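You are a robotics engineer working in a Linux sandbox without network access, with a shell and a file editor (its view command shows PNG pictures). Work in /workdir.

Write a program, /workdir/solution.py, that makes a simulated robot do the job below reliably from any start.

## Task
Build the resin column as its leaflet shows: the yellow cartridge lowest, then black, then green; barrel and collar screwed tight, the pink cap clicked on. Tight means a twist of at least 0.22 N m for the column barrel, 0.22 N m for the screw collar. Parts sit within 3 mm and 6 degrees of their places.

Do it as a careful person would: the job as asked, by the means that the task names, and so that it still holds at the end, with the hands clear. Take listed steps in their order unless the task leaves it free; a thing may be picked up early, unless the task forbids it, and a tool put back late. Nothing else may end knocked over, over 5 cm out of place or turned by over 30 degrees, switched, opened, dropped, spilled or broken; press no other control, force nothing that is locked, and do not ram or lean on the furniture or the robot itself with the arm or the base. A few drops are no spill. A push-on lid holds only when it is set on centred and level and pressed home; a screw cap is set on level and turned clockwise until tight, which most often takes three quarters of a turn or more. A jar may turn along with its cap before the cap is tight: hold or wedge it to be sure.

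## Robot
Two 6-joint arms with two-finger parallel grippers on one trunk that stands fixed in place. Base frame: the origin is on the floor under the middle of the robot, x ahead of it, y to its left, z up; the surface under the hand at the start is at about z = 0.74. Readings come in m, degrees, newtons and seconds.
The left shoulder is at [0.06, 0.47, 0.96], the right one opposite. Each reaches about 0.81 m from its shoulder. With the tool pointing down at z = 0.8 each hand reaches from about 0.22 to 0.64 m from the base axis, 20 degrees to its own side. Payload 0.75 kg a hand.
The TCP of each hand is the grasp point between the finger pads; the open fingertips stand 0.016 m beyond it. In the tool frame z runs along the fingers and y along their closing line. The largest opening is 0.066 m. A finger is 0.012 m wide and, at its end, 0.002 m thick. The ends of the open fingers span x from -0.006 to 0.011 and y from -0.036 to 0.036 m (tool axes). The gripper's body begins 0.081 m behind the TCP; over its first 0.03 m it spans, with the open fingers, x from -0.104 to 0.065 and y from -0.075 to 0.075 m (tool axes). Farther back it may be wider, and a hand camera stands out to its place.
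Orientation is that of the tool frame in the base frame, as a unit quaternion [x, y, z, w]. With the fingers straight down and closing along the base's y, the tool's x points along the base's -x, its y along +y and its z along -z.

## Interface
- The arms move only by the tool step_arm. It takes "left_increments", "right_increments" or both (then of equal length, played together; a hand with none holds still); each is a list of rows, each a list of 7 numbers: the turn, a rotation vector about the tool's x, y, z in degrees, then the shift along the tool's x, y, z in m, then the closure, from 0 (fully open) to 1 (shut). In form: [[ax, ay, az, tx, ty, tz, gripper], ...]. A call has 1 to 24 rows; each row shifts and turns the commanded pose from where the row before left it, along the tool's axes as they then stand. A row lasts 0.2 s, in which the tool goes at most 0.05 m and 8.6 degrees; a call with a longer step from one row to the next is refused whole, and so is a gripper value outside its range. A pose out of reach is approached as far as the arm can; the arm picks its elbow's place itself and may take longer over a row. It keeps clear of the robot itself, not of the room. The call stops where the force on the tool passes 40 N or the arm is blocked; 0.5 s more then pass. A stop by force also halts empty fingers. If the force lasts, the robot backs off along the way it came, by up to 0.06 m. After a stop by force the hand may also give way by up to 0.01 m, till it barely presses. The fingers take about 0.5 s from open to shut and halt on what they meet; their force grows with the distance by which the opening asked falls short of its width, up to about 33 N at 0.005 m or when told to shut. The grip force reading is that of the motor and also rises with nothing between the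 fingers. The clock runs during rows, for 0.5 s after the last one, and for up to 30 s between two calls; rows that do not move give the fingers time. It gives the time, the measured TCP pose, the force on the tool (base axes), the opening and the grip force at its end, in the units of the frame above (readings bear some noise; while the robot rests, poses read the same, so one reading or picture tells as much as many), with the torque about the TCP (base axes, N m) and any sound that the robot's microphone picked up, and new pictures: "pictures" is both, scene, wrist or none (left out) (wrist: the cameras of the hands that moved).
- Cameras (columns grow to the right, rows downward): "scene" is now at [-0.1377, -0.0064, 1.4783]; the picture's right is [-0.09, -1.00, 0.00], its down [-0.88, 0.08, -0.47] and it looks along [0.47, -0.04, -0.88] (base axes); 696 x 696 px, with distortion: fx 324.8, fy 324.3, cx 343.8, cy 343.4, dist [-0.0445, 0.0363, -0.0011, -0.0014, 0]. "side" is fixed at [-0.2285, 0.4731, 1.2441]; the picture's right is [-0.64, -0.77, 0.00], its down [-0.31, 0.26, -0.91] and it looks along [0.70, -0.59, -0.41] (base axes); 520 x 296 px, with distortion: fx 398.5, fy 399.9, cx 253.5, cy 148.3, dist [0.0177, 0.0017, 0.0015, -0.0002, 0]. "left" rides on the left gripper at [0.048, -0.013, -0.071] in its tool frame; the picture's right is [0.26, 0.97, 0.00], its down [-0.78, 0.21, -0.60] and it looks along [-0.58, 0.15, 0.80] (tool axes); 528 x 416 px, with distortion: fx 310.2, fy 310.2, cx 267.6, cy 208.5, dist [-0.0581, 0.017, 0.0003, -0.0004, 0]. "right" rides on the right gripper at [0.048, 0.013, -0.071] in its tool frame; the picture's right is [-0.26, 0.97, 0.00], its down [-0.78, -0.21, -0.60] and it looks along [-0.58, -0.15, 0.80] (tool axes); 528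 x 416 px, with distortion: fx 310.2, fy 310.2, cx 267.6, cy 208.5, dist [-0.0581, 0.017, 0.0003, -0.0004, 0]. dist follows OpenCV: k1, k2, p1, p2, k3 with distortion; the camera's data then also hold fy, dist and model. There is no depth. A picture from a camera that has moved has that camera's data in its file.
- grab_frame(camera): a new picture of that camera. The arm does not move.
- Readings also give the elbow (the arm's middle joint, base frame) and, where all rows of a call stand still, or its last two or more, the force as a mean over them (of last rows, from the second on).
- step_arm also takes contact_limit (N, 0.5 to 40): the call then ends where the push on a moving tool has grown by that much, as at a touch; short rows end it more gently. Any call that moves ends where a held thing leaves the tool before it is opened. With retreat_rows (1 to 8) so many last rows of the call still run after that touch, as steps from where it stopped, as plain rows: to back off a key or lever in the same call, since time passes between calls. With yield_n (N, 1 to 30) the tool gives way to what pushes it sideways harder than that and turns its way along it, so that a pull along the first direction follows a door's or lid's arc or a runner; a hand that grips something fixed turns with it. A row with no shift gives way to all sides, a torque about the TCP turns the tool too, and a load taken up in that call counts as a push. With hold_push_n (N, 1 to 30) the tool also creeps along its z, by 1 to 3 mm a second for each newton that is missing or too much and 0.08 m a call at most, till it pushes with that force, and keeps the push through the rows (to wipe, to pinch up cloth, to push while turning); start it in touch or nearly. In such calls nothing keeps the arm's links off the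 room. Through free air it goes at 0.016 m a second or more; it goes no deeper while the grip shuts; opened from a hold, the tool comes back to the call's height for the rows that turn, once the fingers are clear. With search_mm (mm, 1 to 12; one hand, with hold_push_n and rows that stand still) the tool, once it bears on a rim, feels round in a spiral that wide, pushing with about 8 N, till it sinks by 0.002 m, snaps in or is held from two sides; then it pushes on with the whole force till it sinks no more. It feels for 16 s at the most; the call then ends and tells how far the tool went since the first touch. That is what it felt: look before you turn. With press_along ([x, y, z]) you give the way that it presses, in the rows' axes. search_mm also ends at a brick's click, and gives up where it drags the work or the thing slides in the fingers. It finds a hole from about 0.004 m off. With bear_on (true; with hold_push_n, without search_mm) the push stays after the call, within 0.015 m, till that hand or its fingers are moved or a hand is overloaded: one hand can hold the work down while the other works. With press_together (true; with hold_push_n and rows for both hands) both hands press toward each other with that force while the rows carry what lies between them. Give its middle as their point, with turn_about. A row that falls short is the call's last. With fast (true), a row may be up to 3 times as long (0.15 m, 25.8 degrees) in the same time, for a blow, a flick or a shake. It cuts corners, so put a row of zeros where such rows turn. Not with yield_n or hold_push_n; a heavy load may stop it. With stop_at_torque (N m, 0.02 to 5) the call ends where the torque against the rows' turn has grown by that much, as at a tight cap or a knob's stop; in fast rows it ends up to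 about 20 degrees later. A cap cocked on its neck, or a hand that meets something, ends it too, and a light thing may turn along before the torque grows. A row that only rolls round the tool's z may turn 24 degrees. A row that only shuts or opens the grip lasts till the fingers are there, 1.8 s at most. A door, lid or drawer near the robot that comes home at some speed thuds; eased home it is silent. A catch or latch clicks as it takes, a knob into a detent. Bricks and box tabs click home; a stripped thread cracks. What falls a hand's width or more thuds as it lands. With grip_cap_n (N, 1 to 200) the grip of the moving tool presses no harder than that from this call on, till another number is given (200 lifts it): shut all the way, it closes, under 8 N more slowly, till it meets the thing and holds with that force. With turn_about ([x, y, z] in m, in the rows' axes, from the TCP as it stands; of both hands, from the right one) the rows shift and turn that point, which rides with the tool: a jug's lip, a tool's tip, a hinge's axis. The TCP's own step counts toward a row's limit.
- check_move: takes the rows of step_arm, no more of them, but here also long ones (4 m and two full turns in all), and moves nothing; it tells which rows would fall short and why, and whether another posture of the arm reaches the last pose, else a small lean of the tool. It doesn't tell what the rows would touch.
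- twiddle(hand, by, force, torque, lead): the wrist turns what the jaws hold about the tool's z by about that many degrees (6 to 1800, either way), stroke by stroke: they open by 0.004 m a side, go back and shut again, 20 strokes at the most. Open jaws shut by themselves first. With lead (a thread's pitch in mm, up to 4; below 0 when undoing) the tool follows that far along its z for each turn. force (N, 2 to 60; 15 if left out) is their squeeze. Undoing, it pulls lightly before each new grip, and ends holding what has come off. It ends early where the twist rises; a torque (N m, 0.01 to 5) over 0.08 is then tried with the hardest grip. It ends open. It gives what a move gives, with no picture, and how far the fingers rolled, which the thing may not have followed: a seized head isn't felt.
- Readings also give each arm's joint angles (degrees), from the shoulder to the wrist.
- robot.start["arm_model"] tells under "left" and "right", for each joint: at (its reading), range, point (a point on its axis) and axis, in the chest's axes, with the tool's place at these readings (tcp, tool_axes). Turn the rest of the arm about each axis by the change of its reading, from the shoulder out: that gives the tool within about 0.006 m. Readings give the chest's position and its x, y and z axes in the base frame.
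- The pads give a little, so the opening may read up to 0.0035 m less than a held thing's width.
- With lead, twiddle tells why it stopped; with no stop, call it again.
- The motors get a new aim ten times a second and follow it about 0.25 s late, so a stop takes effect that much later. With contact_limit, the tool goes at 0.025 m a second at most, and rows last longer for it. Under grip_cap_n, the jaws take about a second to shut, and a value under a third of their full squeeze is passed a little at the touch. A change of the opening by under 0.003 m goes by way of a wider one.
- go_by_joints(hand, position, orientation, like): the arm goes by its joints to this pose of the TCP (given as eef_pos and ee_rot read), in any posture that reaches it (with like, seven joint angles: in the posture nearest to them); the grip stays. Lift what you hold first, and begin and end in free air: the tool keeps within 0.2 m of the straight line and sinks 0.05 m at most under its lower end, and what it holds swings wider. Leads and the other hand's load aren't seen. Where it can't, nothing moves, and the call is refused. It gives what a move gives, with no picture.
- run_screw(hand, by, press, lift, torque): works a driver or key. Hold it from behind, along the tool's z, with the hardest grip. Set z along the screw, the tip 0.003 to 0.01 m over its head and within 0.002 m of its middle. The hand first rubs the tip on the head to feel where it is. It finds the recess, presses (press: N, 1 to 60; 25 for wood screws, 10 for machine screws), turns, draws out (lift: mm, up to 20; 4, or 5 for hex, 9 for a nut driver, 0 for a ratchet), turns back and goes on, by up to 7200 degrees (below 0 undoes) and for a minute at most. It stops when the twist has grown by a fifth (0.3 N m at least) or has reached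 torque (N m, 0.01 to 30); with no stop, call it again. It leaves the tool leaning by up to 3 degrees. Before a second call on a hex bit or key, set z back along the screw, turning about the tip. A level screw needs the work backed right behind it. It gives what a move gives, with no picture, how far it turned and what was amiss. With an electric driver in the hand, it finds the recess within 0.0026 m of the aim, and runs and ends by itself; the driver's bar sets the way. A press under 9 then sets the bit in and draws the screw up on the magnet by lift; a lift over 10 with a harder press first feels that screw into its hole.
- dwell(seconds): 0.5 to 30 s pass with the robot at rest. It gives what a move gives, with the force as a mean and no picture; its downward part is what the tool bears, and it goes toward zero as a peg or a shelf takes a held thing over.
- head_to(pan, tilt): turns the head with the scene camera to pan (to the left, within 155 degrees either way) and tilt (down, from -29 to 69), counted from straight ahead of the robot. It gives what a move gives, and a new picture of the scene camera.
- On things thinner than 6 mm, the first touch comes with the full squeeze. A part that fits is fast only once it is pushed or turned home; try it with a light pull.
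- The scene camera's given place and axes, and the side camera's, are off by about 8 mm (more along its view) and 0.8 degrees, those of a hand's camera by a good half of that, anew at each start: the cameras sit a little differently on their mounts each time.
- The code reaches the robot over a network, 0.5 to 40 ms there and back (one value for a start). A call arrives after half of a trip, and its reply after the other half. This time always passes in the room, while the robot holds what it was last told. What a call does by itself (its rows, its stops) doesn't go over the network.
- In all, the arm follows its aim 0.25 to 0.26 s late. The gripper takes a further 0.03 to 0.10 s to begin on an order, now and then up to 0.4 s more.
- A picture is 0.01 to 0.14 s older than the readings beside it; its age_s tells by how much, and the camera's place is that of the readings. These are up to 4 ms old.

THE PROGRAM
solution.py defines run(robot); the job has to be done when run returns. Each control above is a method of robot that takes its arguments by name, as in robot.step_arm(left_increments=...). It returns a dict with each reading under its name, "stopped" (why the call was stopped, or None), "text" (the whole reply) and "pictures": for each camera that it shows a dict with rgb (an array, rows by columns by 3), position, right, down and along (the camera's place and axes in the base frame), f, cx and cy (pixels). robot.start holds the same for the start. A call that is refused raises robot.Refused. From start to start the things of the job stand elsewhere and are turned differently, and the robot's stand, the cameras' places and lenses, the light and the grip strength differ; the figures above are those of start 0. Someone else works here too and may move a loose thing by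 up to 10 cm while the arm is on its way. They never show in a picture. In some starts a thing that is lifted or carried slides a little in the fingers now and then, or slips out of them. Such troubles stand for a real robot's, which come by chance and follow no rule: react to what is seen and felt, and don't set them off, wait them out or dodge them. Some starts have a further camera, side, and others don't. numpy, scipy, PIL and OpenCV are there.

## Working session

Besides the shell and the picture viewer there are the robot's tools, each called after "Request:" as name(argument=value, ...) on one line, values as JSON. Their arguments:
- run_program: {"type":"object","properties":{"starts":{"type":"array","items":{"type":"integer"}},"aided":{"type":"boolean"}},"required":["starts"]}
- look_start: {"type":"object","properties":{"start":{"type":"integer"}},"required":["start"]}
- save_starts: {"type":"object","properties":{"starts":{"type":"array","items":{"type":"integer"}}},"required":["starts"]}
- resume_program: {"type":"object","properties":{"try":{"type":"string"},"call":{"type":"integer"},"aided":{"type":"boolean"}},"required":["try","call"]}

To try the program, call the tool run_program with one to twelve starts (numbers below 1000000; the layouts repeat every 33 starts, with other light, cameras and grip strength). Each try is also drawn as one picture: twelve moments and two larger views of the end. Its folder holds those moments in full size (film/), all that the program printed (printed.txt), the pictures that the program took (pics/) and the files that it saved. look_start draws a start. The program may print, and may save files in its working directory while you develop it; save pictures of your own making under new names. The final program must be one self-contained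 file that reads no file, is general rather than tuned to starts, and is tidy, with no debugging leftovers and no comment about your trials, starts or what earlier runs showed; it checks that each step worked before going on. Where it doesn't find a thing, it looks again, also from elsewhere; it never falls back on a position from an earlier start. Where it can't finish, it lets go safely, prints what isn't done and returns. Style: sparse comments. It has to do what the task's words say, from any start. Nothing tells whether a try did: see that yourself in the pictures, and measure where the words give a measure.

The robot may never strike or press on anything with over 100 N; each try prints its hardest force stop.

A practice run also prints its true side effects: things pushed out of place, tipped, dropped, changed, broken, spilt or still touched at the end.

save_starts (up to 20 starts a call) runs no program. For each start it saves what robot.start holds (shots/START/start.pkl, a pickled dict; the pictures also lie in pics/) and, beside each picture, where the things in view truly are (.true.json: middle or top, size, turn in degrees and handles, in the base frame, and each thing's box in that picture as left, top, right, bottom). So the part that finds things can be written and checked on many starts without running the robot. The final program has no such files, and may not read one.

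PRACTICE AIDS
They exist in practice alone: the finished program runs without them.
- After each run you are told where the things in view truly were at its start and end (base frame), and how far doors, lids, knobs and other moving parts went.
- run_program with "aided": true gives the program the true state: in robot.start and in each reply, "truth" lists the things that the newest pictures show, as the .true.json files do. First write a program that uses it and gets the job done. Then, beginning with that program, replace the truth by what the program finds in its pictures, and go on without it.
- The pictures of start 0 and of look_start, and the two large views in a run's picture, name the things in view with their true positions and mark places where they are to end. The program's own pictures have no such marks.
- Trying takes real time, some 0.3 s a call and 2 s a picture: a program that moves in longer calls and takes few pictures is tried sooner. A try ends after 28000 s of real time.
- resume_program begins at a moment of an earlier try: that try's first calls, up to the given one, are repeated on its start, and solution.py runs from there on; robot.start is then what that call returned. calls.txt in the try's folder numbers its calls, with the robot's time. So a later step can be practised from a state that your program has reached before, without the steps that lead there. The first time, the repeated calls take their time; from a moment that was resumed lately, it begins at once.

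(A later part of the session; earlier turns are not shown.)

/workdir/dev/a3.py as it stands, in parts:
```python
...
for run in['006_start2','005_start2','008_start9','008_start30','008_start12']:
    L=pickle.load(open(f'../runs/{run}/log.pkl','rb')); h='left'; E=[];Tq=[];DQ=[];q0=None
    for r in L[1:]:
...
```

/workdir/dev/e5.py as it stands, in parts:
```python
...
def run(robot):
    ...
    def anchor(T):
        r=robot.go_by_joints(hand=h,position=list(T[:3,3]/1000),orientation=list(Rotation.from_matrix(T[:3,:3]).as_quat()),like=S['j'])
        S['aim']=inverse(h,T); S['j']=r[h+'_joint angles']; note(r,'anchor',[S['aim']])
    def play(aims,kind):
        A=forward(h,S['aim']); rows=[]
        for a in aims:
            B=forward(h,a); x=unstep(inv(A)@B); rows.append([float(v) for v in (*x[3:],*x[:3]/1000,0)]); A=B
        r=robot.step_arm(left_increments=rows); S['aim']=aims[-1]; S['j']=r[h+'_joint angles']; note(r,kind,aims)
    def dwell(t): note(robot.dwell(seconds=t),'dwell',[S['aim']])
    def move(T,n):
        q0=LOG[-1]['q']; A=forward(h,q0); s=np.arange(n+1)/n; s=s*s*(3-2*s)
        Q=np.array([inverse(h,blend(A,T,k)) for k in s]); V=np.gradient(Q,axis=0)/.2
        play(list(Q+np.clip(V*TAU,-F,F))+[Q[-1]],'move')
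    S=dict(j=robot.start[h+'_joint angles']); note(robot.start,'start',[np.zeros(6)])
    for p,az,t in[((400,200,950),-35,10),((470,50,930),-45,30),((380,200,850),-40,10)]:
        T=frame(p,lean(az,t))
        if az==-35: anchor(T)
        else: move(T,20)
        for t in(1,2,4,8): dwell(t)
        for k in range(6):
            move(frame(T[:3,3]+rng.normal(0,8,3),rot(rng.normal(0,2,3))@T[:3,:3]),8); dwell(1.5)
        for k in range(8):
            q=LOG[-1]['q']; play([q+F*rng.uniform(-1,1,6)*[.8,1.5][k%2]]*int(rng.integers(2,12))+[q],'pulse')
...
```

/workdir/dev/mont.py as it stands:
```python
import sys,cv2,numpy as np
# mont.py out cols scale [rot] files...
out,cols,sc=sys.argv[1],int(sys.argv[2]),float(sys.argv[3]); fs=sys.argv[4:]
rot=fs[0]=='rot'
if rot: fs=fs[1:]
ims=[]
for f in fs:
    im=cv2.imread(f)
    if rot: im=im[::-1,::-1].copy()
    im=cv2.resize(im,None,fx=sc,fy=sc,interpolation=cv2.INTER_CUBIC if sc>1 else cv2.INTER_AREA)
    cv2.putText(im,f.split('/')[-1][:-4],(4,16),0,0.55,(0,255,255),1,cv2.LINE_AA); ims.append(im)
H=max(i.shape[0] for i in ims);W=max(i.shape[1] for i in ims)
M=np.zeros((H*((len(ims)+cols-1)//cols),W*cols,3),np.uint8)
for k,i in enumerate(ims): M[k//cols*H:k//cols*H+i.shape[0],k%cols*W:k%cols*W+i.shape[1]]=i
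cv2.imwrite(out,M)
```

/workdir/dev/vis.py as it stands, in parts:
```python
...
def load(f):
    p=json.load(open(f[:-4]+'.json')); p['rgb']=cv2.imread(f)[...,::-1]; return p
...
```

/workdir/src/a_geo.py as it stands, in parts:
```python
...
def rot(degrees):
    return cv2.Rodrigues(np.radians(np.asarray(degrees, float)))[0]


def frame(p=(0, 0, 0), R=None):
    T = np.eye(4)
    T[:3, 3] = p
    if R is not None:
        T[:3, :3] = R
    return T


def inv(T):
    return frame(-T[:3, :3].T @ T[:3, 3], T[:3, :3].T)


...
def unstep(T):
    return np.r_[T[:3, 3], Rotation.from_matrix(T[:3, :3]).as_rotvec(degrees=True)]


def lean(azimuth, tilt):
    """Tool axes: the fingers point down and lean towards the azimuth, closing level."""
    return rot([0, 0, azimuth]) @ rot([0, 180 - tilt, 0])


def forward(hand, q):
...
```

Request:
run_program(starts=[2,35,68])

```text
start 2: the program ran to its end; ended at 222 s after 81 calls; force stops 0; side effects: none; picture: runs/009_start2/film.png
truly, at the start (base frame, m): large frit middle [0.37, 0.285, 0.76], turned -90.0 degrees; seal ring middle [0.37, 0.055, 0.76], turned -90.0 degrees; resin cartridge middle [0.346, 0.125, 0.763], turned -118.0 degrees; carbon cartridge middle [0.274, 0.062, 0.755], turned 121.0 degrees; guard cartridge middle [0.369, 0.184, 0.763], turned -137.0 degrees; small frit middle [0.37, 0.37, 0.761], turned -90.0 degrees; column head middle [0.537, 0.268, 0.769], turned -116.0 degrees; column barrel middle [0.545, 0.341, 0.802], turned 127.0 degrees; screw collar middle [0.53, -0.009, 0.758], turned 152.0 degrees; luer cap middle [0.46, -0.005, 0.756], turned -56.0 degrees; column foot middle [0.47, 0.17, 0.777], turned -90.0 degrees; column kit board middle [0.44, 0.17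, 0.749], turned -90.0 degrees; folded scrub top middle [0.459, -0.274, 0.769], turned -89.0 degrees; folded scrub top middle [0.476, -0.269, 0.749], turned -91.0 degrees; blue scrub top middle [0.47, 0.635, 0.758]; resin column leaflet middle [0.736, 0.144, 0.873], turned -87.0 degrees
truly, at the end (base frame, m): large frit middle [0.37, 0.285, 0.76], turned -90.0 degrees; seal ring middle [0.37, 0.055, 0.76], turned -90.0 degrees; resin cartridge middle [0.346, 0.125, 0.763], turned -118.0 degrees; carbon cartridge middle [0.274, 0.062, 0.755], turned 121.0 degrees; guard cartridge middle [0.369, 0.184, 0.763], turned -137.0 degrees; small frit middle [0.37, 0.37, 0.761], turned -90.0 degrees; column head middle [0.537, 0.268, 0.769], turned -116.0 degrees; column barrel middle [0.545, 0.341, 0.802], turned 127.0 degrees; screw collar middle [0.53, -0.009, 0.758], turned 152.0 degrees; luer cap middle [0.46, -0.005, 0.756], turned -56.0 degrees; column kit board middle [0.44, 0.17, 0.749], turned -90.0 degrees; column foot middle [0.47, 0.17, 0.777], turned -90.0 degrees; folded scrub top middle [0.459, -0.274, 0.769], turned -89.0 degrees; folded scrub top middle [0.476, -0.269, 0.749], turned -91.0 degrees; resin column leaflet middle [0.736, 0.144, 0.873], turned -87.0 degrees; blue scrub top middle [0.47, 0.635, 0.758]

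start 35: the program ran to its end; ended at 222 s after 81 calls; force stops 0; side effects: none; picture: runs/009_start35/film.png
truly, at the start (base frame, m): large frit middle [0.37, 0.285, 0.76], turned -90.0 degrees; seal ring middle [0.37, 0.055, 0.76], turned -90.0 degrees; resin cartridge middle [0.346, 0.125, 0.763], turned -118.0 degrees; carbon cartridge middle [0.274, 0.062, 0.755], turned 121.0 degrees; guard cartridge middle [0.369, 0.184, 0.763], turned -137.0 degrees; small frit middle [0.37, 0.37, 0.761], turned -90.0 degrees; column head middle [0.537, 0.268, 0.769], turned -116.0 degrees; column barrel middle [0.545, 0.341, 0.802], turned 127.0 degrees; screw collar middle [0.53, -0.009, 0.758], turned 152.0 degrees; luer cap middle [0.46, -0.005, 0.756], turned -56.0 degrees; column foot middle [0.47, 0.17, 0.777], turned -90.0 degrees; column kit board middle [0.44, 0.17, 0.749], turned -90.0 degrees; folded scrub top middle [0.459, -0.274, 0.769], turned -89.0 degrees; folded scrub top middle [0.476, -0.269, 0.749], turned -91.0 degrees; blue scrub top middle [0.47, 0.635, 0.758]; resin column leaflet middle [0.736, 0.144, 0.873], turned -87.0 degrees
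truly, at the end (base frame, m): large frit middle [0.37, 0.285, 0.76], turned -90.0 degrees; seal ring middle [0.37, 0.055, 0.76], turned -90.0 degrees; resin cartridge middle [0.346, 0.125, 0.763], turned -118.0 degrees; carbon cartridge middle [0.274, 0.062, 0.755], turned 121.0 degrees; guard cartridge middle [0.369, 0.184, 0.763], turned -137.0 degrees; small frit middle [0.37, 0.37, 0.761], turned -90.0 degrees; column head middle [0.537, 0.268, 0.769], turned -116.0 degrees; column barrel middle [0.545, 0.341, 0.802], turned 127.0 degrees; screw collar middle [0.53, -0.009, 0.758], turned 152.0 degrees; luer cap middle [0.46, -0.005, 0.756], turned -56.0 degrees; column kit board middle [0.44, 0.17, 0.749], turned -90.0 degrees; column foot middle [0.47, 0.17, 0.777], turned -90.0 degrees; folded scrub top middle [0.459, -0.274, 0.769], turned -89.0 degrees; folded scrub top middle [0.476, -0.269, 0.749], turned -91.0 degrees; resin column leaflet middle [0.736, 0.144, 0.873], turned -87.0 degrees; blue scrub top middle [0.47, 0.635, 0.758]

start 68: the program ran to its end; ended at 219 s after 81 calls; force stops 0; side effects: none; picture: runs/009_start68/film.png
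truly, at the start (base frame, m): large frit middle [0.37, 0.285, 0.76], turned -90.0 degrees; seal ring middle [0.37, 0.055, 0.76], turned -90.0 degrees; resin cartridge middle [0.346, 0.125, 0.763], turned -118.0 degrees; carbon cartridge middle [0.274, 0.062, 0.755], turned 121.0 degrees; guard cartridge middle [0.369, 0.184, 0.763], turned -137.0 degrees; small frit middle [0.37, 0.37, 0.761], turned -90.0 degrees; column head middle [0.537, 0.268, 0.769], turned -116.0 degrees; column barrel middle [0.545, 0.341, 0.802], turned 127.0 degrees; screw collar middle [0.53, -0.009, 0.758], turned 152.0 degrees; luer cap middle [0.46, -0.005, 0.756], turned -56.0 degrees; column foot middle [0.47, 0.17, 0.777], turned -90.0 degrees; column kit board middle [0.44, 0.17, 0.749], turned -90.0 degrees; folded scrub top middle [0.459, -0.274, 0.769], turned -89.0 degrees; folded scrub top middle [0.476, -0.269, 0.749], turned -91.0 degrees; resin column leaflet middle [0.736, 0.144, 0.873], turned -87.0 degrees
truly, at the end (base frame, m): large frit middle [0.37, 0.285, 0.76], turned -90.0 degrees; seal ring middle [0.37, 0.055, 0.76], turned -90.0 degrees; resin cartridge middle [0.346, 0.125, 0.763], turned -118.0 degrees; carbon cartridge middle [0.274, 0.062, 0.755], turned 121.0 degrees; guard cartridge middle [0.369, 0.184, 0.763], turned -137.0 degrees; small frit middle [0.37, 0.37, 0.761], turned -90.0 degrees; column head middle [0.537, 0.268, 0.769], turned -116.0 degrees; column barrel middle [0.545, 0.341, 0.802], turned 127.0 degrees; screw collar middle [0.53, -0.009, 0.758], turned 152.0 degrees; luer cap middle [0.46, -0.005, 0.756], turned -56.0 degrees; column kit board middle [0.44, 0.17, 0.749], turned -90.0 degrees; column foot middle [0.47, 0.17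, 0.777], turned -90.0 degrees; folded scrub top middle [0.459, -0.274, 0.769], turned -89.0 degrees; folded scrub top middle [0.476, -0.269, 0.749], turned -91.0 degrees; resin column leaflet middle [0.736, 0.144, 0.873], turned -87.0 degrees; blue scrub top middle [0.47, 0.635, 0.758]
```

```bash
cd /workdir; python - <<'EOF'
import pickle,numpy as np
np.set_printoptions(precision=2,suppress=True,linewidth=200)
L=pickle.load(open('runs/009_start2/log.pkl','rb'))
print(L[1]['text'])
for i,l in enumerate(L):
    if i<32 or i>75: print(i,l['kind'],len(l['aims']),'%.1f'%l['clock'],l['aims'][-1]-l['q'], (l['aims'][0]-L[i-1]['q']) if l['kind']=='pulse' else '')
EOF
```

```text
clock: 1.3
left_eef_pos: [0.3994, 0.2007, 0.9481]
left_ee_rot: [0.296, 0.952, -0.025, 0.078]
left_force: [0.6, -0.7, 3.0]
left_wrist_torque: [0.05, 0.11, 0.03]
left_opening: 0.0663
left_gripper_force: 0.0
left_joint angles: [38.7, 11.3, 0.0, 97.7, -0.7, 61.8, 4.4]
left_elbow: [0.1531, 0.396, 1.2414]
right_eef_pos: [0.3498, -0.0414, 0.9669]
right_ee_rot: [-0.003, 1.0, -0.007, -0.004]
right_force: [1.6, 3.3, 0.8]
right_wrist_torque: [-0.05, 0.06, 0.01]
right_opening: 0.066
right_gripper_force: 0.1
right_joint angles: [55.9, 35.0, 0.0, 55.9, 0.0, 90.1, 55.6]
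right_elbow: [0.1852, -0.2885, 1.172]
chest position: [0.0001, -0.0, 0.96]
chest axes: [[1.0, 0.0, 0.0], [0.0, 1.0, 0.0], [0.0, 0.0, 1.0]]
head pan, tilt: [6.0, 59.2]
0 start 1 0.0 [ 19.39 -13.13 -81.29  -0.17 -86.49  19.29] 
1 anchor 1 1.3 [-0.05 -0.3   0.11  0.06 -0.42  0.38] 
2 dwell 1 2.8 [-0.03 -0.28 -0.08  0.06 -0.13 -0.1 ] 
3 dwell 1 5.3 [-0.03 -0.33 -0.13  0.1  -0.15 -0.09] 
4 dwell 1 9.9 [ 0.   -0.38 -0.21  0.02 -0.17 -0.02] 
5 dwell 1 18.4 [-0.03 -0.45 -0.33  0.08 -0.07 -0.08] 
6 move 10 21.0 [-0.08 -0.81 -0.29  0.09 -0.12 -0.12] 
7 dwell 1 23.0 [-0.08 -0.79 -0.33  0.09 -0.09 -0.13] 
8 move 10 25.6 [-0.01 -0.82 -0.62 -0.04 -0.23  0.04] 
9 dwell 1 27.6 [-0.01 -0.84 -0.56 -0.03 -0.27  0.04] 
10 move 10 30.2 [ 0.08 -0.86 -0.45 -0.01  0.41 -0.08] 
11 dwell 1 32.2 [ 0.05 -0.86 -0.49  0.05  0.35 -0.13] 
12 move 10 34.8 [ 0.01 -0.65 -0.57  0.03 -0.08 -0.03] 
13 dwell 1 36.8 [ 0.04 -0.62 -0.56 -0.02 -0.01  0.02] 
14 move 10 39.3 [-0.07 -0.93 -0.37 -0.05  0.02  0.  ] 
15 dwell 1 41.4 [-0.06 -0.91 -0.38 -0.05  0.01  0.01] 
16 move 10 43.9 [ 0.07 -0.73 -0.73 -0.14  0.04 -0.05] 
17 dwell 1 46.0 [ 0.07 -0.74 -0.67 -0.14 -0.01 -0.05] 
18 pulse 11 48.7 [ 0.05 -0.21 -0.13 -0.25 -0.01  0.15] [ 0.01 -0.05 -0.35  0.05  0.16  0.04]
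19 pulse 5 50.3 [-0.1  -0.46 -0.23 -0.05 -0.07 -0.06] [ 0.2   0.02  0.02  0.15 -0.3   0.24]
20 pulse 5 51.8 [ 0.   -0.64 -0.04  0.    0.07  0.03] [ 0.06  0.36 -0.25  0.1  -0.14 -0.17]
21 pulse 11 54.6 [-0.1  -1.03 -0.31  0.16 -0.21 -0.13] [ 0.22  0.88 -0.04 -0.14 -0.41  0.11]
22 pulse 12 57.5 [-0.01 -0.7  -0.13  0.17  0.16 -0.15] [ 0.07  0.42 -0.17 -0.09  0.06  0.12]
23 pulse 12 60.5 [ 0.13 -0.49 -0.61 -0.03 -0.05  0.32] [-0.21 -0.04  0.59 -0.05  0.08 -0.36]
24 pulse 9 62.8 [ 0.02 -0.92 -0.21 -0.03 -0.01  0.07] [ 0.06  0.52  0.26  0.12  0.07 -0.1 ]
25 pulse 10 65.5 [ 0.01 -1.15 -0.38 -0.16  0.35 -0.01] [-0.17  0.78 -0.66  0.2  -0.28 -0.09]
26 dwell 1 69.0 [-0.03 -1.15 -0.33  0.1   0.04 -0.17] 
27 move 22 74.0 [ 0.12 -1.23 -0.17 -0.08 -0.21 -0.19] 
28 dwell 1 75.5 [ 0.07 -1.16 -0.34  0.12 -0.05 -0.4 ] 
29 dwell 1 78.1 [ 0.07 -1.15 -0.4   0.12  0.   -0.4 ] 
30 dwell 1 82.6 [ 0.08 -1.06 -0.58  0.11  0.1  -0.38] 
31 dwell 1 91.2 [ 0.07 -1.02 -0.65  0.12  0.12 -0.4 ] 
76 pulse 6 207.1 [ 0.   -0.2  -0.06  0.12  0.31  0.08] [ 0.06 -0.43 -0.09 -0.15 -0.19 -0.11]
77 pulse 7 209.1 [ 0.07 -1.16 -0.05  0.41 -0.04  0.18] [-0.02  0.9  -0.28 -0.29  0.27 -0.33]
78 dwell 1 212.6 [ 0.06 -1.11 -0.17  0.4   0.04  0.17] 
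79 anchor 1 213.4 [ 0.05 -0.28  0.03 -0.18 -0.06  0.19] 
80 dwell 1 215.9 [ 0.02 -0.3  -0.03 -0.11 -0.08  0.11] 
81 dwell 1 222.5 [ 0.   -0.33 -0.28 -0.13  0.2   0.02] 
```

```bash
cd /workdir; cat > dev/dyn.py <<'EOF'
import pickle,numpy as np,sys
from scipy.optimize import least_squares
exec(open('/workdir/src/a_geo.py').read())
np.set_printoptions(precision=3,suppress=True,linewidth=200)
def feats(q):
    T=forward('left',q); R1=rot([0,0,q[0]]); R3=R1@rot([0,q[1]+q[2]-90,0]); R4=R3@rot([q[3],0,0])
    tq=np.cross(T[:3,2],[0,0,-1.]); tx=np.cross(T[:3,0],[0,0,-1.])
    a=np.sin(np.radians(q[1])); b=np.cos(np.radians(q[1]+q[2]-90))
    return [[1],[a,b,tq@R1[:,1]],[b,tq@R1[:,1]],[tq@R3[:,0]],[tq@R4[:,1]],[tx@T[:3,2]]]
for run in sys.argv[1:]:
    L=pickle.load(open(f'runs/{run}/log.pkl','rb'))[1:-3]
    dt=0.05; t=np.arange(L[0]['clock'],L[-1]['clock']+.01,dt); kt=[t[0]];ka=[L[0]['aims'][-1]]
    for p,l in zip(L,L[1:]):
        if l['kind']=='dwell': continue
        n=len(l['aims']); t0=p['clock']+.02; d=(l['clock']-.5-t0)/n
        kt+=list(t0+d*np.arange(n+1)); ka+=[ka[-1]]+list(l['aims'])
    ka=np.array(ka); A=np.stack([np.interp(t-.1,kt,ka[:,j]) for j in range(6)],1)
    tm=np.array([l['clock'] for l in L]); Q=np.array([l['q'] for l in L]); FE=[feats(a) for a in A[::4]]
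    for j in range(6):
        Fj=np.repeat(np.array([f[j] for f in FE]),4,0)[:len(t)]
        def sim(x):
            f,tau,T=np.abs(x[:3]); u=A[:,j]+Fj@x[3:]; q=Q[0,j]; o=[]; k=1-np.exp(-dt/T)
            for v in u:
                e=v-q; c=max(-f,min(f,e)); q+=c*dt/tau+(e-c)*k; o.append(q)
            return np.interp(tm,t,o)-Q[:,j]
        x0=np.r_[[.2,.78,.5,.2,.28,.25][j],7,.15,np.zeros(Fj.shape[1])]
        r=least_squares(lambda x:np.r_[sim(x)[1:],0.01*(x-x0)],x0,loss='soft_l1',f_scale=.05)
        print(run,j,r.x,'rms %.3f med %.3f'%(np.sqrt(np.mean(r.fun**2)),np.median(abs(r.fun))))
EOF
python dev/dyn.py 009_start2 009_start35 009_start68
```

```text
009_start2 0 [ 0.175  4.264  0.142 -0.052] rms 0.071 med 0.039
009_start2 1 [ 0.765 28.443  0.151  1.326  0.383 -0.063] rms 0.116 med 0.073
009_start2 2 [ 0.369 10.899  0.148  0.554 -0.068] rms 0.151 med 0.086
009_start2 3 [ 0.079 14.81  -0.098  1.143] rms 0.137 med 0.079
009_start2 4 [ 0.131  7.909 -0.12   0.117] rms 0.177 med 0.102
009_start2 5 [0.095 7.056 0.088 1.089] rms 0.180 med 0.097
009_start35 0 [0.185 2.546 0.206 0.004] rms 0.118 med 0.054
009_start35 1 [ 0.773 28.869  0.1    0.452  0.757  0.202] rms 0.123 med 0.058
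009_start35 2 [0.3   5.774 0.185 0.505 0.542] rms 0.120 med 0.063
009_start35 3 [0.122 5.504 0.132 0.272] rms 0.184 med 0.101
009_start35 4 [ 0.245  1.519  0.003 -0.155] rms 0.154 med 0.096
009_start35 5 [0.124 7.008 0.03  0.032] rms 0.225 med 0.163
009_start68 0 [ 0.208  5.403  0.133 -0.052] rms 0.124 med 0.057
009_start68 1 [ 0.785 28.025  0.08   0.408  0.822  0.203] rms 0.142 med 0.077
009_start68 2 [0.4   9.714 0.096 0.366 0.356] rms 0.150 med 0.092
009_start68 3 [-0.131  6.031  0.197 -2.065] rms 0.212 med 0.139
009_start68 4 [0.3   0.704 0.004 0.234] rms 0.207 med 0.153
009_start68 5 [-0.076  7.027  0.197  2.027] rms 0.272 med 0.170
```

```bash
cd /workdir; python - <<'EOF'
import pickle,numpy as np,re,json
exec(open('/workdir/src/a_geo.py').read())
np.set_printoptions(precision=3,suppress=True,linewidth=200)
for run in ['009_start2','009_start68']:
  L=pickle.load(open(f'runs/{run}/log.pkl','rb'))
  E=[];P=[]
  for i,l in enumerate(L):
    j=np.array(l['joints']); q=np.array([-j[0],j[1]+11.19,j[3]-11.19,-j[4],j[5],-j[6]])
    E.append(q-l['q']); P.append((forward('left',q)-forward('left',l['q']))[:3,3])
    if i<8 and run=='009_start2': print(j,l['q'],P[-1])
  print(np.mean(E,0),np.std(E,0),np.mean(P,0),np.std(P,0))
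# camera axes against joints
for run in ['008_start9','008_start30']:
  L=pickle.load(open(f'runs/{run}/log.pkl','rb')); E=[];E2=[]
  for r in L:
    p=(r.get('pictures') or {}).get('left')
    if not p: continue
    j=np.array(r['left_joint angles']); q=np.array([-j[0],j[1]+11.19,j[3]-11.19,-j[4],j[5],-j[6]])
    C=frame(np.array(p['position'])*1000,np.array([p['right'],p['down'],p['along']]).T)
    T=frame(np.array(r['left_eef_pos'])*1000,Rotation.from_quat(r['left_ee_rot']).as_matrix())
    E.append(unstep(inv(forward('left',q))@C)); E2.append(unstep(inv(T)@C))
  print(np.mean(E,0),np.std(E,0),np.std(E2,0))
EOF
```

```text
[19.4  1.9  0.  92.5 -0.1 86.5 19.3] [-19.394  13.133  81.288   0.167  86.488 -19.291] [-0.263 -0.197  0.161]
[38.7 11.3  0.  97.7 -0.7 61.8  4.4] [-38.706  22.491  86.477   0.679  61.659  -4.436] [-0.44   0.497 -0.254]
[38.7 11.3  0.  97.9 -0.7 61.5  4. ] [-38.726  22.464  86.669   0.685  61.378  -3.953] [-0.343  0.591 -0.488]
[38.7 11.3  0.  97.9 -0.7 61.4  4. ] [-38.722  22.521  86.717   0.64   61.389  -3.966] [0.224 0.275 0.269]
[38.7 11.4  0.  98.  -0.7 61.4  4. ] [-38.757  22.567  86.797   0.72   61.411  -4.034] [ 0.202  0.313 -0.237]
[38.7 11.4  0.  98.1 -0.6 61.4  4. ] [-38.721  22.643  86.921   0.667  61.317  -3.978] [-0.195  0.099  0.411]
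[36.2 11.2  0.  98.5  3.1 61.5  1. ] [-36.199  22.435  87.197  -3.22   61.508  -1.065] [-0.236  0.618 -0.297]
[36.2 11.2  0.  98.5  3.1 61.5  1. ] [-36.196  22.416  87.244  -3.221  61.48   -1.06 ] [-0.136  0.518 -0.197]
[-0.003 -0.03   0.016 -0.001  0.064  0.045] [0.04  0.039 0.054 0.087 0.081 0.087] [-0.212  0.168  0.11 ] [0.203 0.274 0.324]
[ 0.001 -0.034  0.01  -0.012  0.061  0.059] [0.046 0.044 0.062 0.084 0.087 0.091] [-0.164  0.139  0.154] [0.269 0.26  0.329]
[ 48.073 -13.034 -70.754 -31.223 -23.996  72.339] [0.236 0.279 0.283 0.047 0.04  0.033] [0.212 0.225 0.152 0.055 0.053 0.043]
[ 48.197 -12.949 -70.778 -31.203 -23.957  72.355] [0.228 0.21  0.234 0.037 0.031 0.039] [0.192 0.18  0.135 0.058 0.056 0.038]
```

```bash
cd /workdir; python - <<'EOF'
import pickle,numpy as np,re,json
exec(open('/workdir/src/a_geo.py').read())
np.set_printoptions(precision=2,suppress=True,linewidth=220,floatmode='fixed',sign=' ')
Ls=[pickle.load(open(f'runs/{run}/log.pkl','rb')) for run in ['009_start2','009_start35','009_start68']]
def jq(l): j=np.array(l['joints']); return np.array([-j[0],j[1]+11.21,j[3]-11.2,-j[4],j[5]-.06,-j[6]-.05])
for i in list(range(26,58)):
    print(i,Ls[0][i]['kind'][:2],*[L[i]['aims'][-1]-jq(L[i]) for L in Ls],(jq(Ls[0][i])-jq(Ls[0][i-1])).round(1)[[0,3,4,5]] )
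EOF
```

```text
26 dw [-0.01 -1.12 -0.38  0.02  0.08 -0.05] [-0.05 -0.75 -0.33 -0.00  0.30  0.03] [ 0.04 -0.82 -0.12 -0.08  0.03  0.20] [ 0.00 -0.20  0.20  0.10]
27 mo [ 0.07 -1.19 -0.32  0.01 -0.13 -0.32] [-0.03 -1.19 -0.42  0.21 -0.23 -0.32] [-0.03 -0.99 -0.52  0.41  0.07 -0.62] [ -6.40  -3.10 -24.20   6.00]
28 dw [ 0.07 -1.19 -0.32  0.01 -0.03 -0.32] [-0.03 -1.19 -0.42  0.21 -0.23 -0.32] [-0.03 -0.99 -0.52  0.41  0.07 -0.62] [ 0.00  0.00 -0.10  0.00]
29 dw [ 0.07 -1.09 -0.42  0.01 -0.03 -0.32] [-0.03 -1.09 -0.42  0.21 -0.23 -0.32] [-0.03 -0.99 -0.52  0.41  0.07 -0.62] [ 0.00  0.00  0.00  0.00]
30 dw [ 0.07 -1.09 -0.52  0.11 -0.03 -0.32] [-0.03 -1.09 -0.42  0.21 -0.13 -0.32] [-0.03 -0.99 -0.52  0.41  0.07 -0.62] [ 0.00 -0.10  0.00  0.00]
31 dw [ 0.07 -0.99 -0.62  0.11  0.07 -0.32] [-0.03 -1.09 -0.52  0.31 -0.13 -0.32] [-0.03 -0.89 -0.52  0.51  0.07 -0.62] [ 0.00  0.00 -0.10  0.00]
32 mo [ 0.11 -1.32  0.06 -0.04 -0.46 -0.13] [-0.19 -1.32 -0.54  0.06  0.24 -0.13] [-0.09 -1.22 -0.34  0.06 -0.16 -0.33] [ 0.50  0.00  2.00  1.10]
33 dw [ 0.11 -1.32 -0.04 -0.04 -0.46 -0.03] [-0.19 -1.32 -0.64  0.06  0.24 -0.13] [-0.09 -1.22 -0.44  0.06 -0.16 -0.33] [ 0.00  0.00  0.00 -0.10]
34 mo [ 0.07 -1.26 -0.20  0.05 -0.36  0.14] [-0.03 -0.96 -0.70  0.15  0.04 -0.06] [-0.03 -1.16 -0.50  0.05 -0.16 -0.06] [-2.10  4.50 -2.20 -5.60]
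35 dw [ 0.07 -1.26 -0.20  0.05 -0.36  0.14] [-0.03 -0.96 -0.70  0.15  0.04 -0.06] [-0.03 -1.16 -0.40  0.05 -0.16 -0.06] [ 0.00  0.00  0.00  0.00]
36 mo [ 0.14 -1.38 -0.42  0.02 -0.19 -0.14] [ 0.14 -1.18 -0.92  0.22 -0.09 -0.24] [ 0.04 -1.48 -0.62 -0.28  0.21  0.06] [ 1.80 -5.10  3.60  4.10]
37 dw [ 0.04 -1.38 -0.42  0.12 -0.19 -0.14] [ 0.04 -1.18 -0.92  0.22  0.01 -0.24] [ 0.04 -1.38 -0.62 -0.28  0.21  0.06] [ 0.10 -0.10  0.00  0.00]
38 mo [-0.07 -1.33 -0.50  0.09  0.05  0.08] [-0.47 -1.33 -0.80 -0.11  0.05  0.08] [-0.37 -1.53 -0.20 -0.21 -0.25  0.28] [-2.10  3.40 -2.40 -3.30]
39 dw [-0.07 -1.23 -0.70  0.09  0.25  0.08] [-0.47 -1.23 -0.80 -0.11 -0.15  0.08] [-0.37 -1.53 -0.20 -0.21 -0.35  0.28] [ 0.00  0.00 -0.20  0.00]
40 mo [ 0.03 -1.60 -0.10  0.27 -0.08 -0.15] [-0.07 -1.30 -0.80  0.47  0.32 -0.55] [ 0.13 -1.30 -0.50  0.07  0.12 -0.15] [ 1.70 -0.60 -3.00  1.50]
41 dw [ 0.03 -1.60 -0.40  0.27  0.02 -0.15] [-0.07 -1.20 -0.80  0.47  0.42 -0.55] [ 0.13 -1.20 -0.50  0.07  0.22 -0.15] [ 0.00  0.00 -0.10  0.00]
42 mo [ 0.09 -1.37 -0.51  0.04  0.16  0.14] [-0.31 -1.57 -0.81 -0.26  0.26 -0.06] [-0.21 -1.57 -0.51 -0.06 -0.04 -0.36] [-1.00  2.50 -6.30 -3.10]
43 dw [-0.01 -1.37 -0.51  0.14 -0.04  0.14] [-0.31 -1.47 -0.81 -0.26 -0.04  0.14] [-0.21 -1.47 -0.61 -0.06 -0.04 -0.26] [ 0.10 -0.10  0.20  0.00]
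44 pu [ 0.03 -0.32 -0.14 -0.02 -0.29  0.25] [-0.01 -0.14 -0.61 -0.01  0.02  0.17] [ 0.07 -0.24 -0.36 -0.41  0.08  0.51] [-0.10  0.20  0.20 -0.30]
45 pu [-0.05 -0.95 -0.81 -0.10 -0.26 -0.05] [-0.06 -0.69 -0.91  0.40  0.01 -0.31] [ 0.03 -0.92 -0.84 -0.37 -0.17  0.10] [ 0.10  0.10  0.10  0.10]
46 pu [-0.02 -0.40 -0.06  0.17 -0.28 -0.05] [ 0.03 -0.05 -0.58 -0.17  0.38  0.20] [ 0.03 -0.42 -0.12 -0.25  0.09  0.23] [ 0.00  0.10  0.30 -0.20]
47 pu [ 0.04 -0.13 -0.93 -0.00  0.36  0.03] [ 0.02  0.04 -0.94 -0.11  0.37 -0.06] [ 0.03 -0.21 -0.78  0.09  0.43 -0.19] [ 0.00  0.00 -0.40  0.00]
48 pu [ 0.05 -0.39 -0.56 -0.03  0.05  0.24] [ 0.07 -0.16 -0.84 -0.05  0.01  0.16] [ 0.03 -0.40 -0.33  0.06 -0.25  0.01] [ 0.00  0.00  0.10 -0.20]
49 pu [ 0.02 -1.14 -0.12  0.05 -0.03  0.15] [ 0.02 -0.91 -0.29  0.50  0.06 -0.69] [ 0.08 -1.12  0.02 -0.33 -0.22  0.21] [ 0.00  0.10 -0.10 -0.30]
50 pu [ 0.04 -0.23 -0.36  0.19 -0.03 -0.36] [ 0.04 -0.27 -0.50 -0.05  0.02 -0.09] [ 0.01 -0.30 -0.31 -0.04 -0.27 -0.09] [ 0.00 -0.20  0.00  0.40]
51 pu [ 0.02 -0.67  0.01  0.28  0.08  0.13] [ 0.01 -0.59 -0.25  0.41  0.09 -0.20] [ 0.06 -0.52 -0.05 -0.48 -0.25  0.74] [ 0.00 -0.30  0.00 -0.20]
52 dw [ 0.02 -0.67 -0.09  0.28 -0.02  0.13] [ 0.01 -0.59 -0.35  0.41 -0.01 -0.20] [ 0.06 -0.62 -0.15 -0.48 -0.25  0.74] [ 0.00  0.00  0.10  0.00]
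53 mo [ 0.13 -0.86 -0.54  0.24  0.24 -0.15] [ 0.03 -0.76 -0.54  0.04 -0.06  0.15] [ 0.33 -0.66 -0.64 -0.36  0.04  0.25] [ 6.60 -5.20  7.60  6.90]
54 dw [ 0.13 -0.86 -0.54  0.24  0.24 -0.15] [ 0.03 -0.76 -0.54  0.04 -0.06  0.15] [ 0.33 -0.66 -0.64 -0.36  0.04  0.25] [ 0.00  0.00  0.00  0.00]
55 dw [ 0.13 -0.86 -0.54  0.24  0.24 -0.15] [ 0.03 -0.66 -0.54  0.04 -0.06  0.15] [ 0.33 -0.66 -0.64 -0.36  0.14  0.25] [ 0.00  0.00  0.00  0.00]
56 dw [ 0.03 -0.76 -0.54  0.24  0.24 -0.15] [ 0.03 -0.66 -0.54  0.04  0.04  0.15] [ 0.23 -0.66 -0.64 -0.36  0.14  0.25] [ 0.10  0.00  0.00  0.00]
57 dw [ 0.03 -0.76 -0.54  0.24  0.24 -0.15] [ 0.03 -0.66 -0.64 -0.06  0.04  0.15] [ 0.23 -0.56 -0.74 -0.36  0.14  0.25] [ 0.00  0.00  0.00  0.00]
```

```bash
cd /workdir; python - <<'EOF'
s=open('dev/e5.py').read()
i=s.index("    for p,az,t in")
s=s[:i]+'''    T=frame((400,200,950),lean(-35,10)); anchor(T); dwell(2); q=S['aim']
    for k in list(range(1,11))+list(range(9,-11,-1))+list(range(-9,1)):
        play([q+k*np.array([.08,.15,.12,.1,.1,.1])]*2,'stair')
    for k in range(6): play([q]*5,'zero')
    for k in range(6):
        for sg in(1,-1):
            play([q+sg*2*u for u in np.linspace(.2,1,5)]+[q+sg*2*u for u in np.linspace(.9,0,10 if k<3 else 2)]+[q]*2,'rep')
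    anchor(T); dwell(2)
    pickle.dump(LOG,open('log.pkl','wb'))
'''
open('dev/e6.py','w').write(s)
EOF
cat src/a_geo.py dev/e6.py > solution.py
```

```text
(no output)
```

Request:
run_program(starts=[35,68])

```text
start 35: the program ran to its end; ended at 92 s after 62 calls; force stops 0; side effects: none; picture: runs/010_start35/film.png
truly, at the start (base frame, m): large frit middle [0.37, 0.285, 0.76], turned -90.0 degrees; seal ring middle [0.37, 0.055, 0.76], turned -90.0 degrees; resin cartridge middle [0.346, 0.125, 0.763], turned -118.0 degrees; carbon cartridge middle [0.274, 0.062, 0.755], turned 121.0 degrees; guard cartridge middle [0.369, 0.184, 0.763], turned -137.0 degrees; small frit middle [0.37, 0.37, 0.761], turned -90.0 degrees; column head middle [0.537, 0.268, 0.769], turned -116.0 degrees; column barrel middle [0.545, 0.341, 0.802], turned 127.0 degrees; screw collar middle [0.53, -0.009, 0.758], turned 152.0 degrees; luer cap middle [0.46, -0.005, 0.756], turned -56.0 degrees; column foot middle [0.47, 0.17, 0.777], turned -90.0 degrees; column kit board middle [0.44, 0.17, 0.749], turned -90.0 degrees; folded scrub top middle [0.459, -0.274, 0.769], turned -89.0 degrees; folded scrub top middle [0.476, -0.269, 0.749], turned -91.0 degrees; blue scrub top middle [0.47, 0.635, 0.758]; resin column leaflet middle [0.736, 0.144, 0.873], turned -87.0 degrees
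truly, at the end (base frame, m): large frit middle [0.37, 0.285, 0.76], turned -90.0 degrees; seal ring middle [0.37, 0.055, 0.76], turned -90.0 degrees; resin cartridge middle [0.346, 0.125, 0.763], turned -118.0 degrees; carbon cartridge middle [0.274, 0.062, 0.755], turned 121.0 degrees; guard cartridge middle [0.369, 0.184, 0.763], turned -137.0 degrees; small frit middle [0.37, 0.37, 0.761], turned -90.0 degrees; column head middle [0.537, 0.268, 0.769], turned -116.0 degrees; column barrel middle [0.545, 0.341, 0.802], turned 127.0 degrees; screw collar middle [0.53, -0.009, 0.758], turned 152.0 degrees; luer cap middle [0.46, -0.005, 0.756], turned -56.0 degrees; column foot middle [0.47, 0.17, 0.777], turned -90.0 degrees; column kit board middle [0.44, 0.17, 0.749], turned -90.0 degrees; folded scrub top middle [0.459, -0.274, 0.769], turned -89.0 degrees; resin column leaflet middle [0.736, 0.144, 0.873], turned -87.0 degrees; folded scrub top middle [0.476, -0.269, 0.749], turned -91.0 degrees

start 68: the program ran to its end; ended at 90 s after 62 calls; force stops 0; side effects: none; picture: runs/010_start68/film.png
truly, at the start (base frame, m): large frit middle [0.37, 0.285, 0.76], turned -90.0 degrees; seal ring middle [0.37, 0.055, 0.76], turned -90.0 degrees; resin cartridge middle [0.346, 0.125, 0.763], turned -118.0 degrees; carbon cartridge middle [0.274, 0.062, 0.755], turned 121.0 degrees; guard cartridge middle [0.369, 0.184, 0.763], turned -137.0 degrees; small frit middle [0.37, 0.37, 0.761], turned -90.0 degrees; column head middle [0.537, 0.268, 0.769], turned -116.0 degrees; column barrel middle [0.545, 0.341, 0.802], turned 127.0 degrees; screw collar middle [0.53, -0.009, 0.758], turned 152.0 degrees; luer cap middle [0.46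, -0.005, 0.756], turned -56.0 degrees; column foot middle [0.47, 0.17, 0.777], turned -90.0 degrees; column kit board middle [0.44, 0.17, 0.749], turned -90.0 degrees; folded scrub top middle [0.459, -0.274, 0.769], turned -89.0 degrees; folded scrub top middle [0.476, -0.269, 0.749], turned -91.0 degrees; resin column leaflet middle [0.736, 0.144, 0.873], turned -87.0 degrees
truly, at the end (base frame, m): large frit middle [0.37, 0.285, 0.76], turned -90.0 degrees; seal ring middle [0.37, 0.055, 0.76], turned -90.0 degrees; resin cartridge middle [0.346, 0.125, 0.763], turned -118.0 degrees; carbon cartridge middle [0.274, 0.062, 0.755], turned 121.0 degrees; guard cartridge middle [0.369, 0.184, 0.763], turned -137.0 degrees; small frit middle [0.37, 0.37, 0.761], turned -90.0 degrees; column head middle [0.537, 0.268, 0.769], turned -116.0 degrees; column barrel middle [0.545, 0.341, 0.802], turned 127.0 degrees; screw collar middle [0.53, -0.009, 0.758], turned 152.0 degrees; luer cap middle [0.46, -0.005, 0.756], turned -56.0 degrees; column foot middle [0.47, 0.17, 0.777], turned -90.0 degrees; column kit board middle [0.44, 0.17, 0.749], turned -90.0 degrees; folded scrub top middle [0.459, -0.274, 0.769], turned -89.0 degrees; resin column leaflet middle [0.736, 0.144, 0.873], turned -87.0 degrees; folded scrub top middle [0.476, -0.269, 0.749], turned -91.0 degrees
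```

```bash
cd /workdir; python - <<'EOF'
import pickle,numpy as np,re,json
np.set_printoptions(precision=2,suppress=True,linewidth=220,floatmode='fixed',sign=' ')
Ls=[pickle.load(open(f'runs/{run}/log.pkl','rb')) for run in ['010_start35','010_start68']]
def jq(l): j=np.array(l['joints']); return np.array([-j[0],j[1]+11.21,j[3]-11.2,-j[4],j[5]-.06,-j[6]-.05])
for i in range(1,len(Ls[0])):
    print(i,Ls[0][i]['kind'][:2],'%.1f'%(Ls[0][i]['aims'][-1]-Ls[0][1]['aims'][-1])[5],*[L[i]['aims'][-1]-jq(L[i]) for L in Ls])
EOF
```

```text
1 an 0.0 [-0.15 -0.22 -0.91  0.34 -0.30  0.20] [-0.15 -0.22 -0.91  0.24 -0.40  0.20]
2 dw 0.0 [-0.15 -0.32 -0.81  0.04 -0.10  0.20] [-0.15 -0.32 -0.71  0.14 -0.30  0.20]
3 st 0.1 [-0.07 -0.17 -0.69  0.14  0.00 -0.20] [-0.07 -0.27 -0.59 -0.06 -0.10  0.20]
4 st 0.2 [ 0.01 -0.12 -0.57  0.24  0.10 -0.20] [ 0.01 -0.12 -0.47 -0.06  0.20  0.20]
5 st 0.3 [ 0.09 -0.17 -0.45  0.14  0.10 -0.10] [ 0.09 -0.37 -0.35  0.14 -0.10  0.20]
6 st 0.4 [ 0.17 -0.12 -0.33 -0.06  0.20 -0.00] [ 0.17 -0.32 -0.23  0.24  0.00  0.20]
7 st 0.5 [ 0.05 -0.17 -0.21  0.04  0.20 -0.10] [ 0.25 -0.27 -0.11  0.04  0.10  0.30]
8 st 0.6 [ 0.13 -0.22 -0.19  0.14  0.20 -0.00] [ 0.13 -0.22 -0.09  0.14  0.20  0.20]
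9 st 0.7 [ 0.01 -0.07 -0.17  0.24  0.20 -0.10] [ 0.11 -0.07 -0.17  0.24  0.30  0.20]
10 st 0.8 [ 0.09 -0.42 -0.15  0.14 -0.10 -0.00] [ 0.19 -0.32 -0.05  0.14  0.00  0.20]
11 st 0.9 [ 0.17 -0.27 -0.13  0.04  0.00  0.10] [ 0.07 -0.17 -0.33  0.04  0.30  0.30]
12 st 1.0 [ 0.15 -0.52 -0.01  0.14  0.10 -0.00] [ 0.05 -0.22 -0.21  0.04  0.20  0.30]
13 st 0.9 [ 0.07 -0.67 -0.13  0.04 -0.10 -0.10] [-0.03 -0.47 -0.33 -0.06 -0.20  0.10]
14 st 0.8 [-0.01 -0.82 -0.25 -0.06 -0.20 -0.20] [-0.11 -0.62 -0.45 -0.06 -0.30 -0.00]
15 st 0.7 [-0.09 -0.97 -0.37  0.04 -0.10 -0.00] [-0.09 -0.77 -0.57 -0.16  0.10  0.10]
16 st 0.6 [-0.17 -1.12 -0.49  0.14 -0.20 -0.10] [-0.17 -0.92 -0.69  0.14 -0.10 -0.00]
17 st 0.5 [-0.25 -1.27 -0.61  0.04 -0.20 -0.10] [-0.25 -1.07 -0.61  0.04 -0.20 -0.00]
18 st 0.4 [-0.13 -1.42 -0.73  0.14 -0.20 -0.00] [-0.33 -1.22 -0.73  0.14 -0.10 -0.10]
19 st 0.3 [-0.21 -1.47 -0.65  0.04  0.00 -0.10] [-0.01 -1.37 -0.85  0.04  0.00  0.20]
20 st 0.2 [ 0.01 -1.62 -0.77 -0.06 -0.10  0.10] [-0.09 -1.42 -0.77 -0.06 -0.10  0.10]
21 st 0.1 [-0.07 -1.67 -0.79 -0.16 -0.30 -0.00] [-0.07 -1.57 -0.79 -0.16  0.00  0.10]
22 st 0.0 [-0.15 -1.62 -0.71 -0.16 -0.20 -0.10] [-0.05 -1.62 -0.61 -0.26 -0.20  0.10]
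23 st -0.1 [-0.03 -1.77 -0.63 -0.26 -0.30 -0.10] [-0.13 -1.57 -0.73 -0.36 -0.10 -0.00]
24 st -0.2 [-0.11 -1.52 -0.65 -0.16  0.10 -0.20] [-0.21 -1.72 -0.75  0.04 -0.20 -0.10]
25 st -0.3 [-0.09 -1.57 -0.77 -0.26  0.00  0.10] [-0.19 -1.67 -0.77 -0.06 -0.30 -0.20]
26 st -0.4 [-0.07 -1.72 -0.69 -0.26 -0.10  0.10] [-0.17 -1.62 -0.79 -0.16 -0.30 -0.30]
27 st -0.5 [-0.15 -1.27 -0.71 -0.16  0.20 -0.00] [-0.05 -1.67 -0.71 -0.26 -0.30 -0.30]
28 st -0.6 [-0.23 -1.42 -0.83 -0.06  0.00 -0.10] [-0.03 -1.72 -0.73 -0.36 -0.40  0.30]
29 st -0.7 [-0.21 -1.57 -0.85 -0.06 -0.10 -0.20] [-0.11 -1.77 -0.65 -0.46 -0.40  0.30]
30 st -0.8 [-0.19 -1.72 -0.67 -0.16 -0.40 -0.20] [-0.09 -1.42 -0.77 -0.26 -0.10  0.20]
31 st -0.9 [-0.17 -1.47 -0.69 -0.16  0.00 -0.10] [-0.17 -1.57 -0.69 -0.36 -0.30  0.10]
32 st -1.0 [-0.25 -1.52 -0.81 -0.16 -0.10 -0.20] [-0.25 -1.62 -0.61 -0.06 -0.40 -0.00]
33 st -0.9 [-0.17 -1.37 -0.69 -0.06  0.00 -0.00] [-0.17 -1.47 -0.49  0.14 -0.10  0.10]
34 st -0.8 [-0.09 -1.22 -0.57  0.04  0.20  0.10] [-0.09 -1.32 -0.37  0.24  0.00 -0.30]
35 st -0.7 [-0.01 -1.07 -0.45  0.14  0.10  0.20] [-0.01 -1.17 -0.25  0.24  0.00 -0.20]
36 st -0.6 [ 0.07 -0.92 -0.33  0.14  0.10 -0.00] [ 0.07 -0.92 -0.23 -0.16 -0.10 -0.00]
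37 st -0.5 [ 0.05 -0.77 -0.21  0.24  0.00 -0.10] [ 0.15 -0.77 -0.31 -0.06  0.20  0.10]
38 st -0.4 [ 0.13 -0.62 -0.09  0.04 -0.30 -0.00] [ 0.23 -0.62 -0.19 -0.06  0.30  0.20]
39 st -0.3 [ 0.21 -0.47 -0.07  0.14  0.00  0.10] [ 0.21 -0.47 -0.17 -0.06  0.20 -0.00]
40 st -0.2 [ 0.19 -0.32 -0.05 -0.06  0.10  0.20] [ 0.09 -0.32 -0.25  0.14  0.00 -0.20]
41 st -0.1 [ 0.17 -0.27 -0.03  0.04  0.10  0.10] [ 0.17 -0.17 -0.43  0.24  0.30 -0.10]
42 st 0.0 [ 0.15 -0.22 -0.01  0.14  0.20 -0.00] [ 0.15 -0.12 -0.31  0.04  0.30 -0.00]
43 ze 0.0 [ 0.15 -0.22 -0.01  0.14  0.20 -0.00] [ 0.15 -0.12 -0.41  0.04  0.30 -0.00]
44 ze 0.0 [ 0.15 -0.22 -0.11  0.14  0.20 -0.00] [ 0.15 -0.12 -0.41 -0.06  0.30 -0.00]
45 ze 0.0 [ 0.05 -0.22 -0.11  0.14  0.20 -0.00] [ 0.15 -0.12 -0.41 -0.06  0.30 -0.00]
46 ze 0.0 [ 0.05 -0.32 -0.11  0.14  0.20 -0.00] [ 0.15 -0.12 -0.51 -0.06  0.30 -0.00]
47 ze 0.0 [ 0.05 -0.32 -0.21  0.14  0.20 -0.00] [ 0.15 -0.12 -0.51 -0.06  0.30 -0.00]
48 ze 0.0 [ 0.05 -0.32 -0.21  0.14  0.20 -0.00] [ 0.15 -0.22 -0.51 -0.06  0.30 -0.00]
49 re 0.0 [-0.05 -1.72 -0.81 -0.36 -0.20 -0.00] [-0.15 -1.52 -0.71 -0.16  0.20 -0.30]
50 re 0.0 [ 0.05 -0.52 -0.01 -0.06 -0.10  0.30] [ 0.25 -0.22 -0.11  0.24  0.40  0.20]
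51 re 0.0 [-0.15 -1.72 -0.81 -0.16  0.00 -0.20] [-0.25 -1.92 -0.61 -0.06 -0.50 -0.40]
52 re 0.0 [ 0.05 -0.42  0.19  0.24  0.00  0.20] [ 0.15 -0.32 -0.11  0.14  0.40  0.20]
53 re 0.0 [-0.35 -1.92 -0.81  0.04 -0.30 -0.10] [-0.35 -2.02 -0.51  0.04 -0.30 -0.40]
54 re 0.0 [ 0.15 -0.52 -0.21  0.04  0.30  0.20] [ 0.05 -0.32 -0.11  0.04  0.30  0.20]
55 re 0.0 [-0.05 -1.82 -0.81 -0.36 -0.10  0.10] [ 0.05 -1.62 -1.11 -0.16 -0.10 -0.00]
56 re 0.0 [ 0.05 -0.42  0.09  0.14  0.20  0.10] [ 0.15 -0.42 -0.01 -0.06  0.30  0.20]
57 re 0.0 [-0.15 -1.82 -0.91 -0.16  0.10  0.10] [ 0.05 -1.92 -0.41 -0.26 -0.30  0.10]
58 re 0.0 [-0.05 -0.42  0.19  0.14  0.20  0.20] [-0.05 -0.32 -0.21  0.34  0.30 -0.00]
59 re 0.0 [-0.15 -1.92 -0.51 -0.06 -0.10  0.10] [-0.05 -1.62 -0.91  0.04 -0.20 -0.10]
60 re 0.0 [-0.05 -0.42 -0.01  0.14 -0.10 -0.00] [-0.05 -0.32 -0.21  0.14  0.40  0.40]
61 an 0.0 [-0.05 -0.42 -0.01  0.14 -0.10 -0.00] [-0.05 -0.32 -0.21  0.14  0.30  0.30]
62 dw 0.0 [-0.05 -0.52 -0.11  0.14 -0.20 -0.00] [-0.05 -0.32 -0.21  0.04  0.30  0.30]
```

```bash
cd /workdir; python dev/mont.py /tmp/a.png 3 1 rot $(ls runs/007_start2/pics/*_right.png | tail -5) runs/007_start2/pics/004_left.png; python - <<'EOF'
import pickle,numpy as np
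np.set_printoptions(precision=3,suppress=True,linewidth=200)
L=pickle.load(open('/workdir/runs/008_start9/log.pkl','rb'))
print({k:v for k,v in L[5].items() if k not in('pictures','text','truth')})
print(L[5]['truth'][:2])
EOF
```

```text
{'stopped': None, 'clock': 11.4, 'left_eef_pos': [0.4703, 0.1236, 0.8574], 'left_ee_rot': [0.304, 0.939, -0.043, 0.153], 'left_force': [6.3, -5.3, -2.8], 'left_wrist_torque': [-0.04, 0.04, 0.01], 'left_opening': 0.066, 'left_gripper_force': 0.1, 'left_joint angles': [41.1, 31.6, 0.0, 85.6, -3.4, 44.7, 7.2], 'left_elbow': [0.2168, 0.3317, 1.1838], 'right_eef_pos': [0.2986, -0.3018, 1.0481], 'right_ee_rot': [0.0, 1.0, 0.004, -0.002], 'right_force': [2.4, 1.8, 0.7], 'right_wrist_torque': [0.01, -0.12, -0.02], 'right_opening': 0.0659, 'right_gripper_force': 0.1, 'right_joint angles': [34.8, -12.7, 0.0, 106.1, 0.5, 86.5, 34.7], 'right_elbow': [0.0519, -0.4746, 1.267], "left joints allow a turn about the tool's z of": [180.0, -160.0], 'chest position': [0.0, -0.0001, 0.96], 'chest axes': [[1.0, 0.0, 0.0], [0.0, 1.0, 0.0], [0.0, 0.0, 1.0]], 'head pan, tilt': [-0.1, 56.9], 'tag': 'left', 'cmd': {'left': (array([0.47, 0.12, 0.87]), array([ 0.304,  0.937, -0.054,  0.165])), 'right': (array([ 0.3 , -0.3 ,  1.05]), array([0., 1., 0., 0.]))}}
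[{'name': 'large frit', 'centre': [0.37, 0.235, 0.761], 'size': [0.04, 0.04, 0.004], 'yaw': -90.0, 'tilt': 0, 'foot_top_z': [0.759, 0.763]}, {'name': 'seal ring', 'centre': [0.37, 0.005, 0.76], 'size': [0.04, 0.04, 0.003], 'yaw': -90.0, 'tilt': 0, 'foot_top_z': [0.758, 0.761]}]
```

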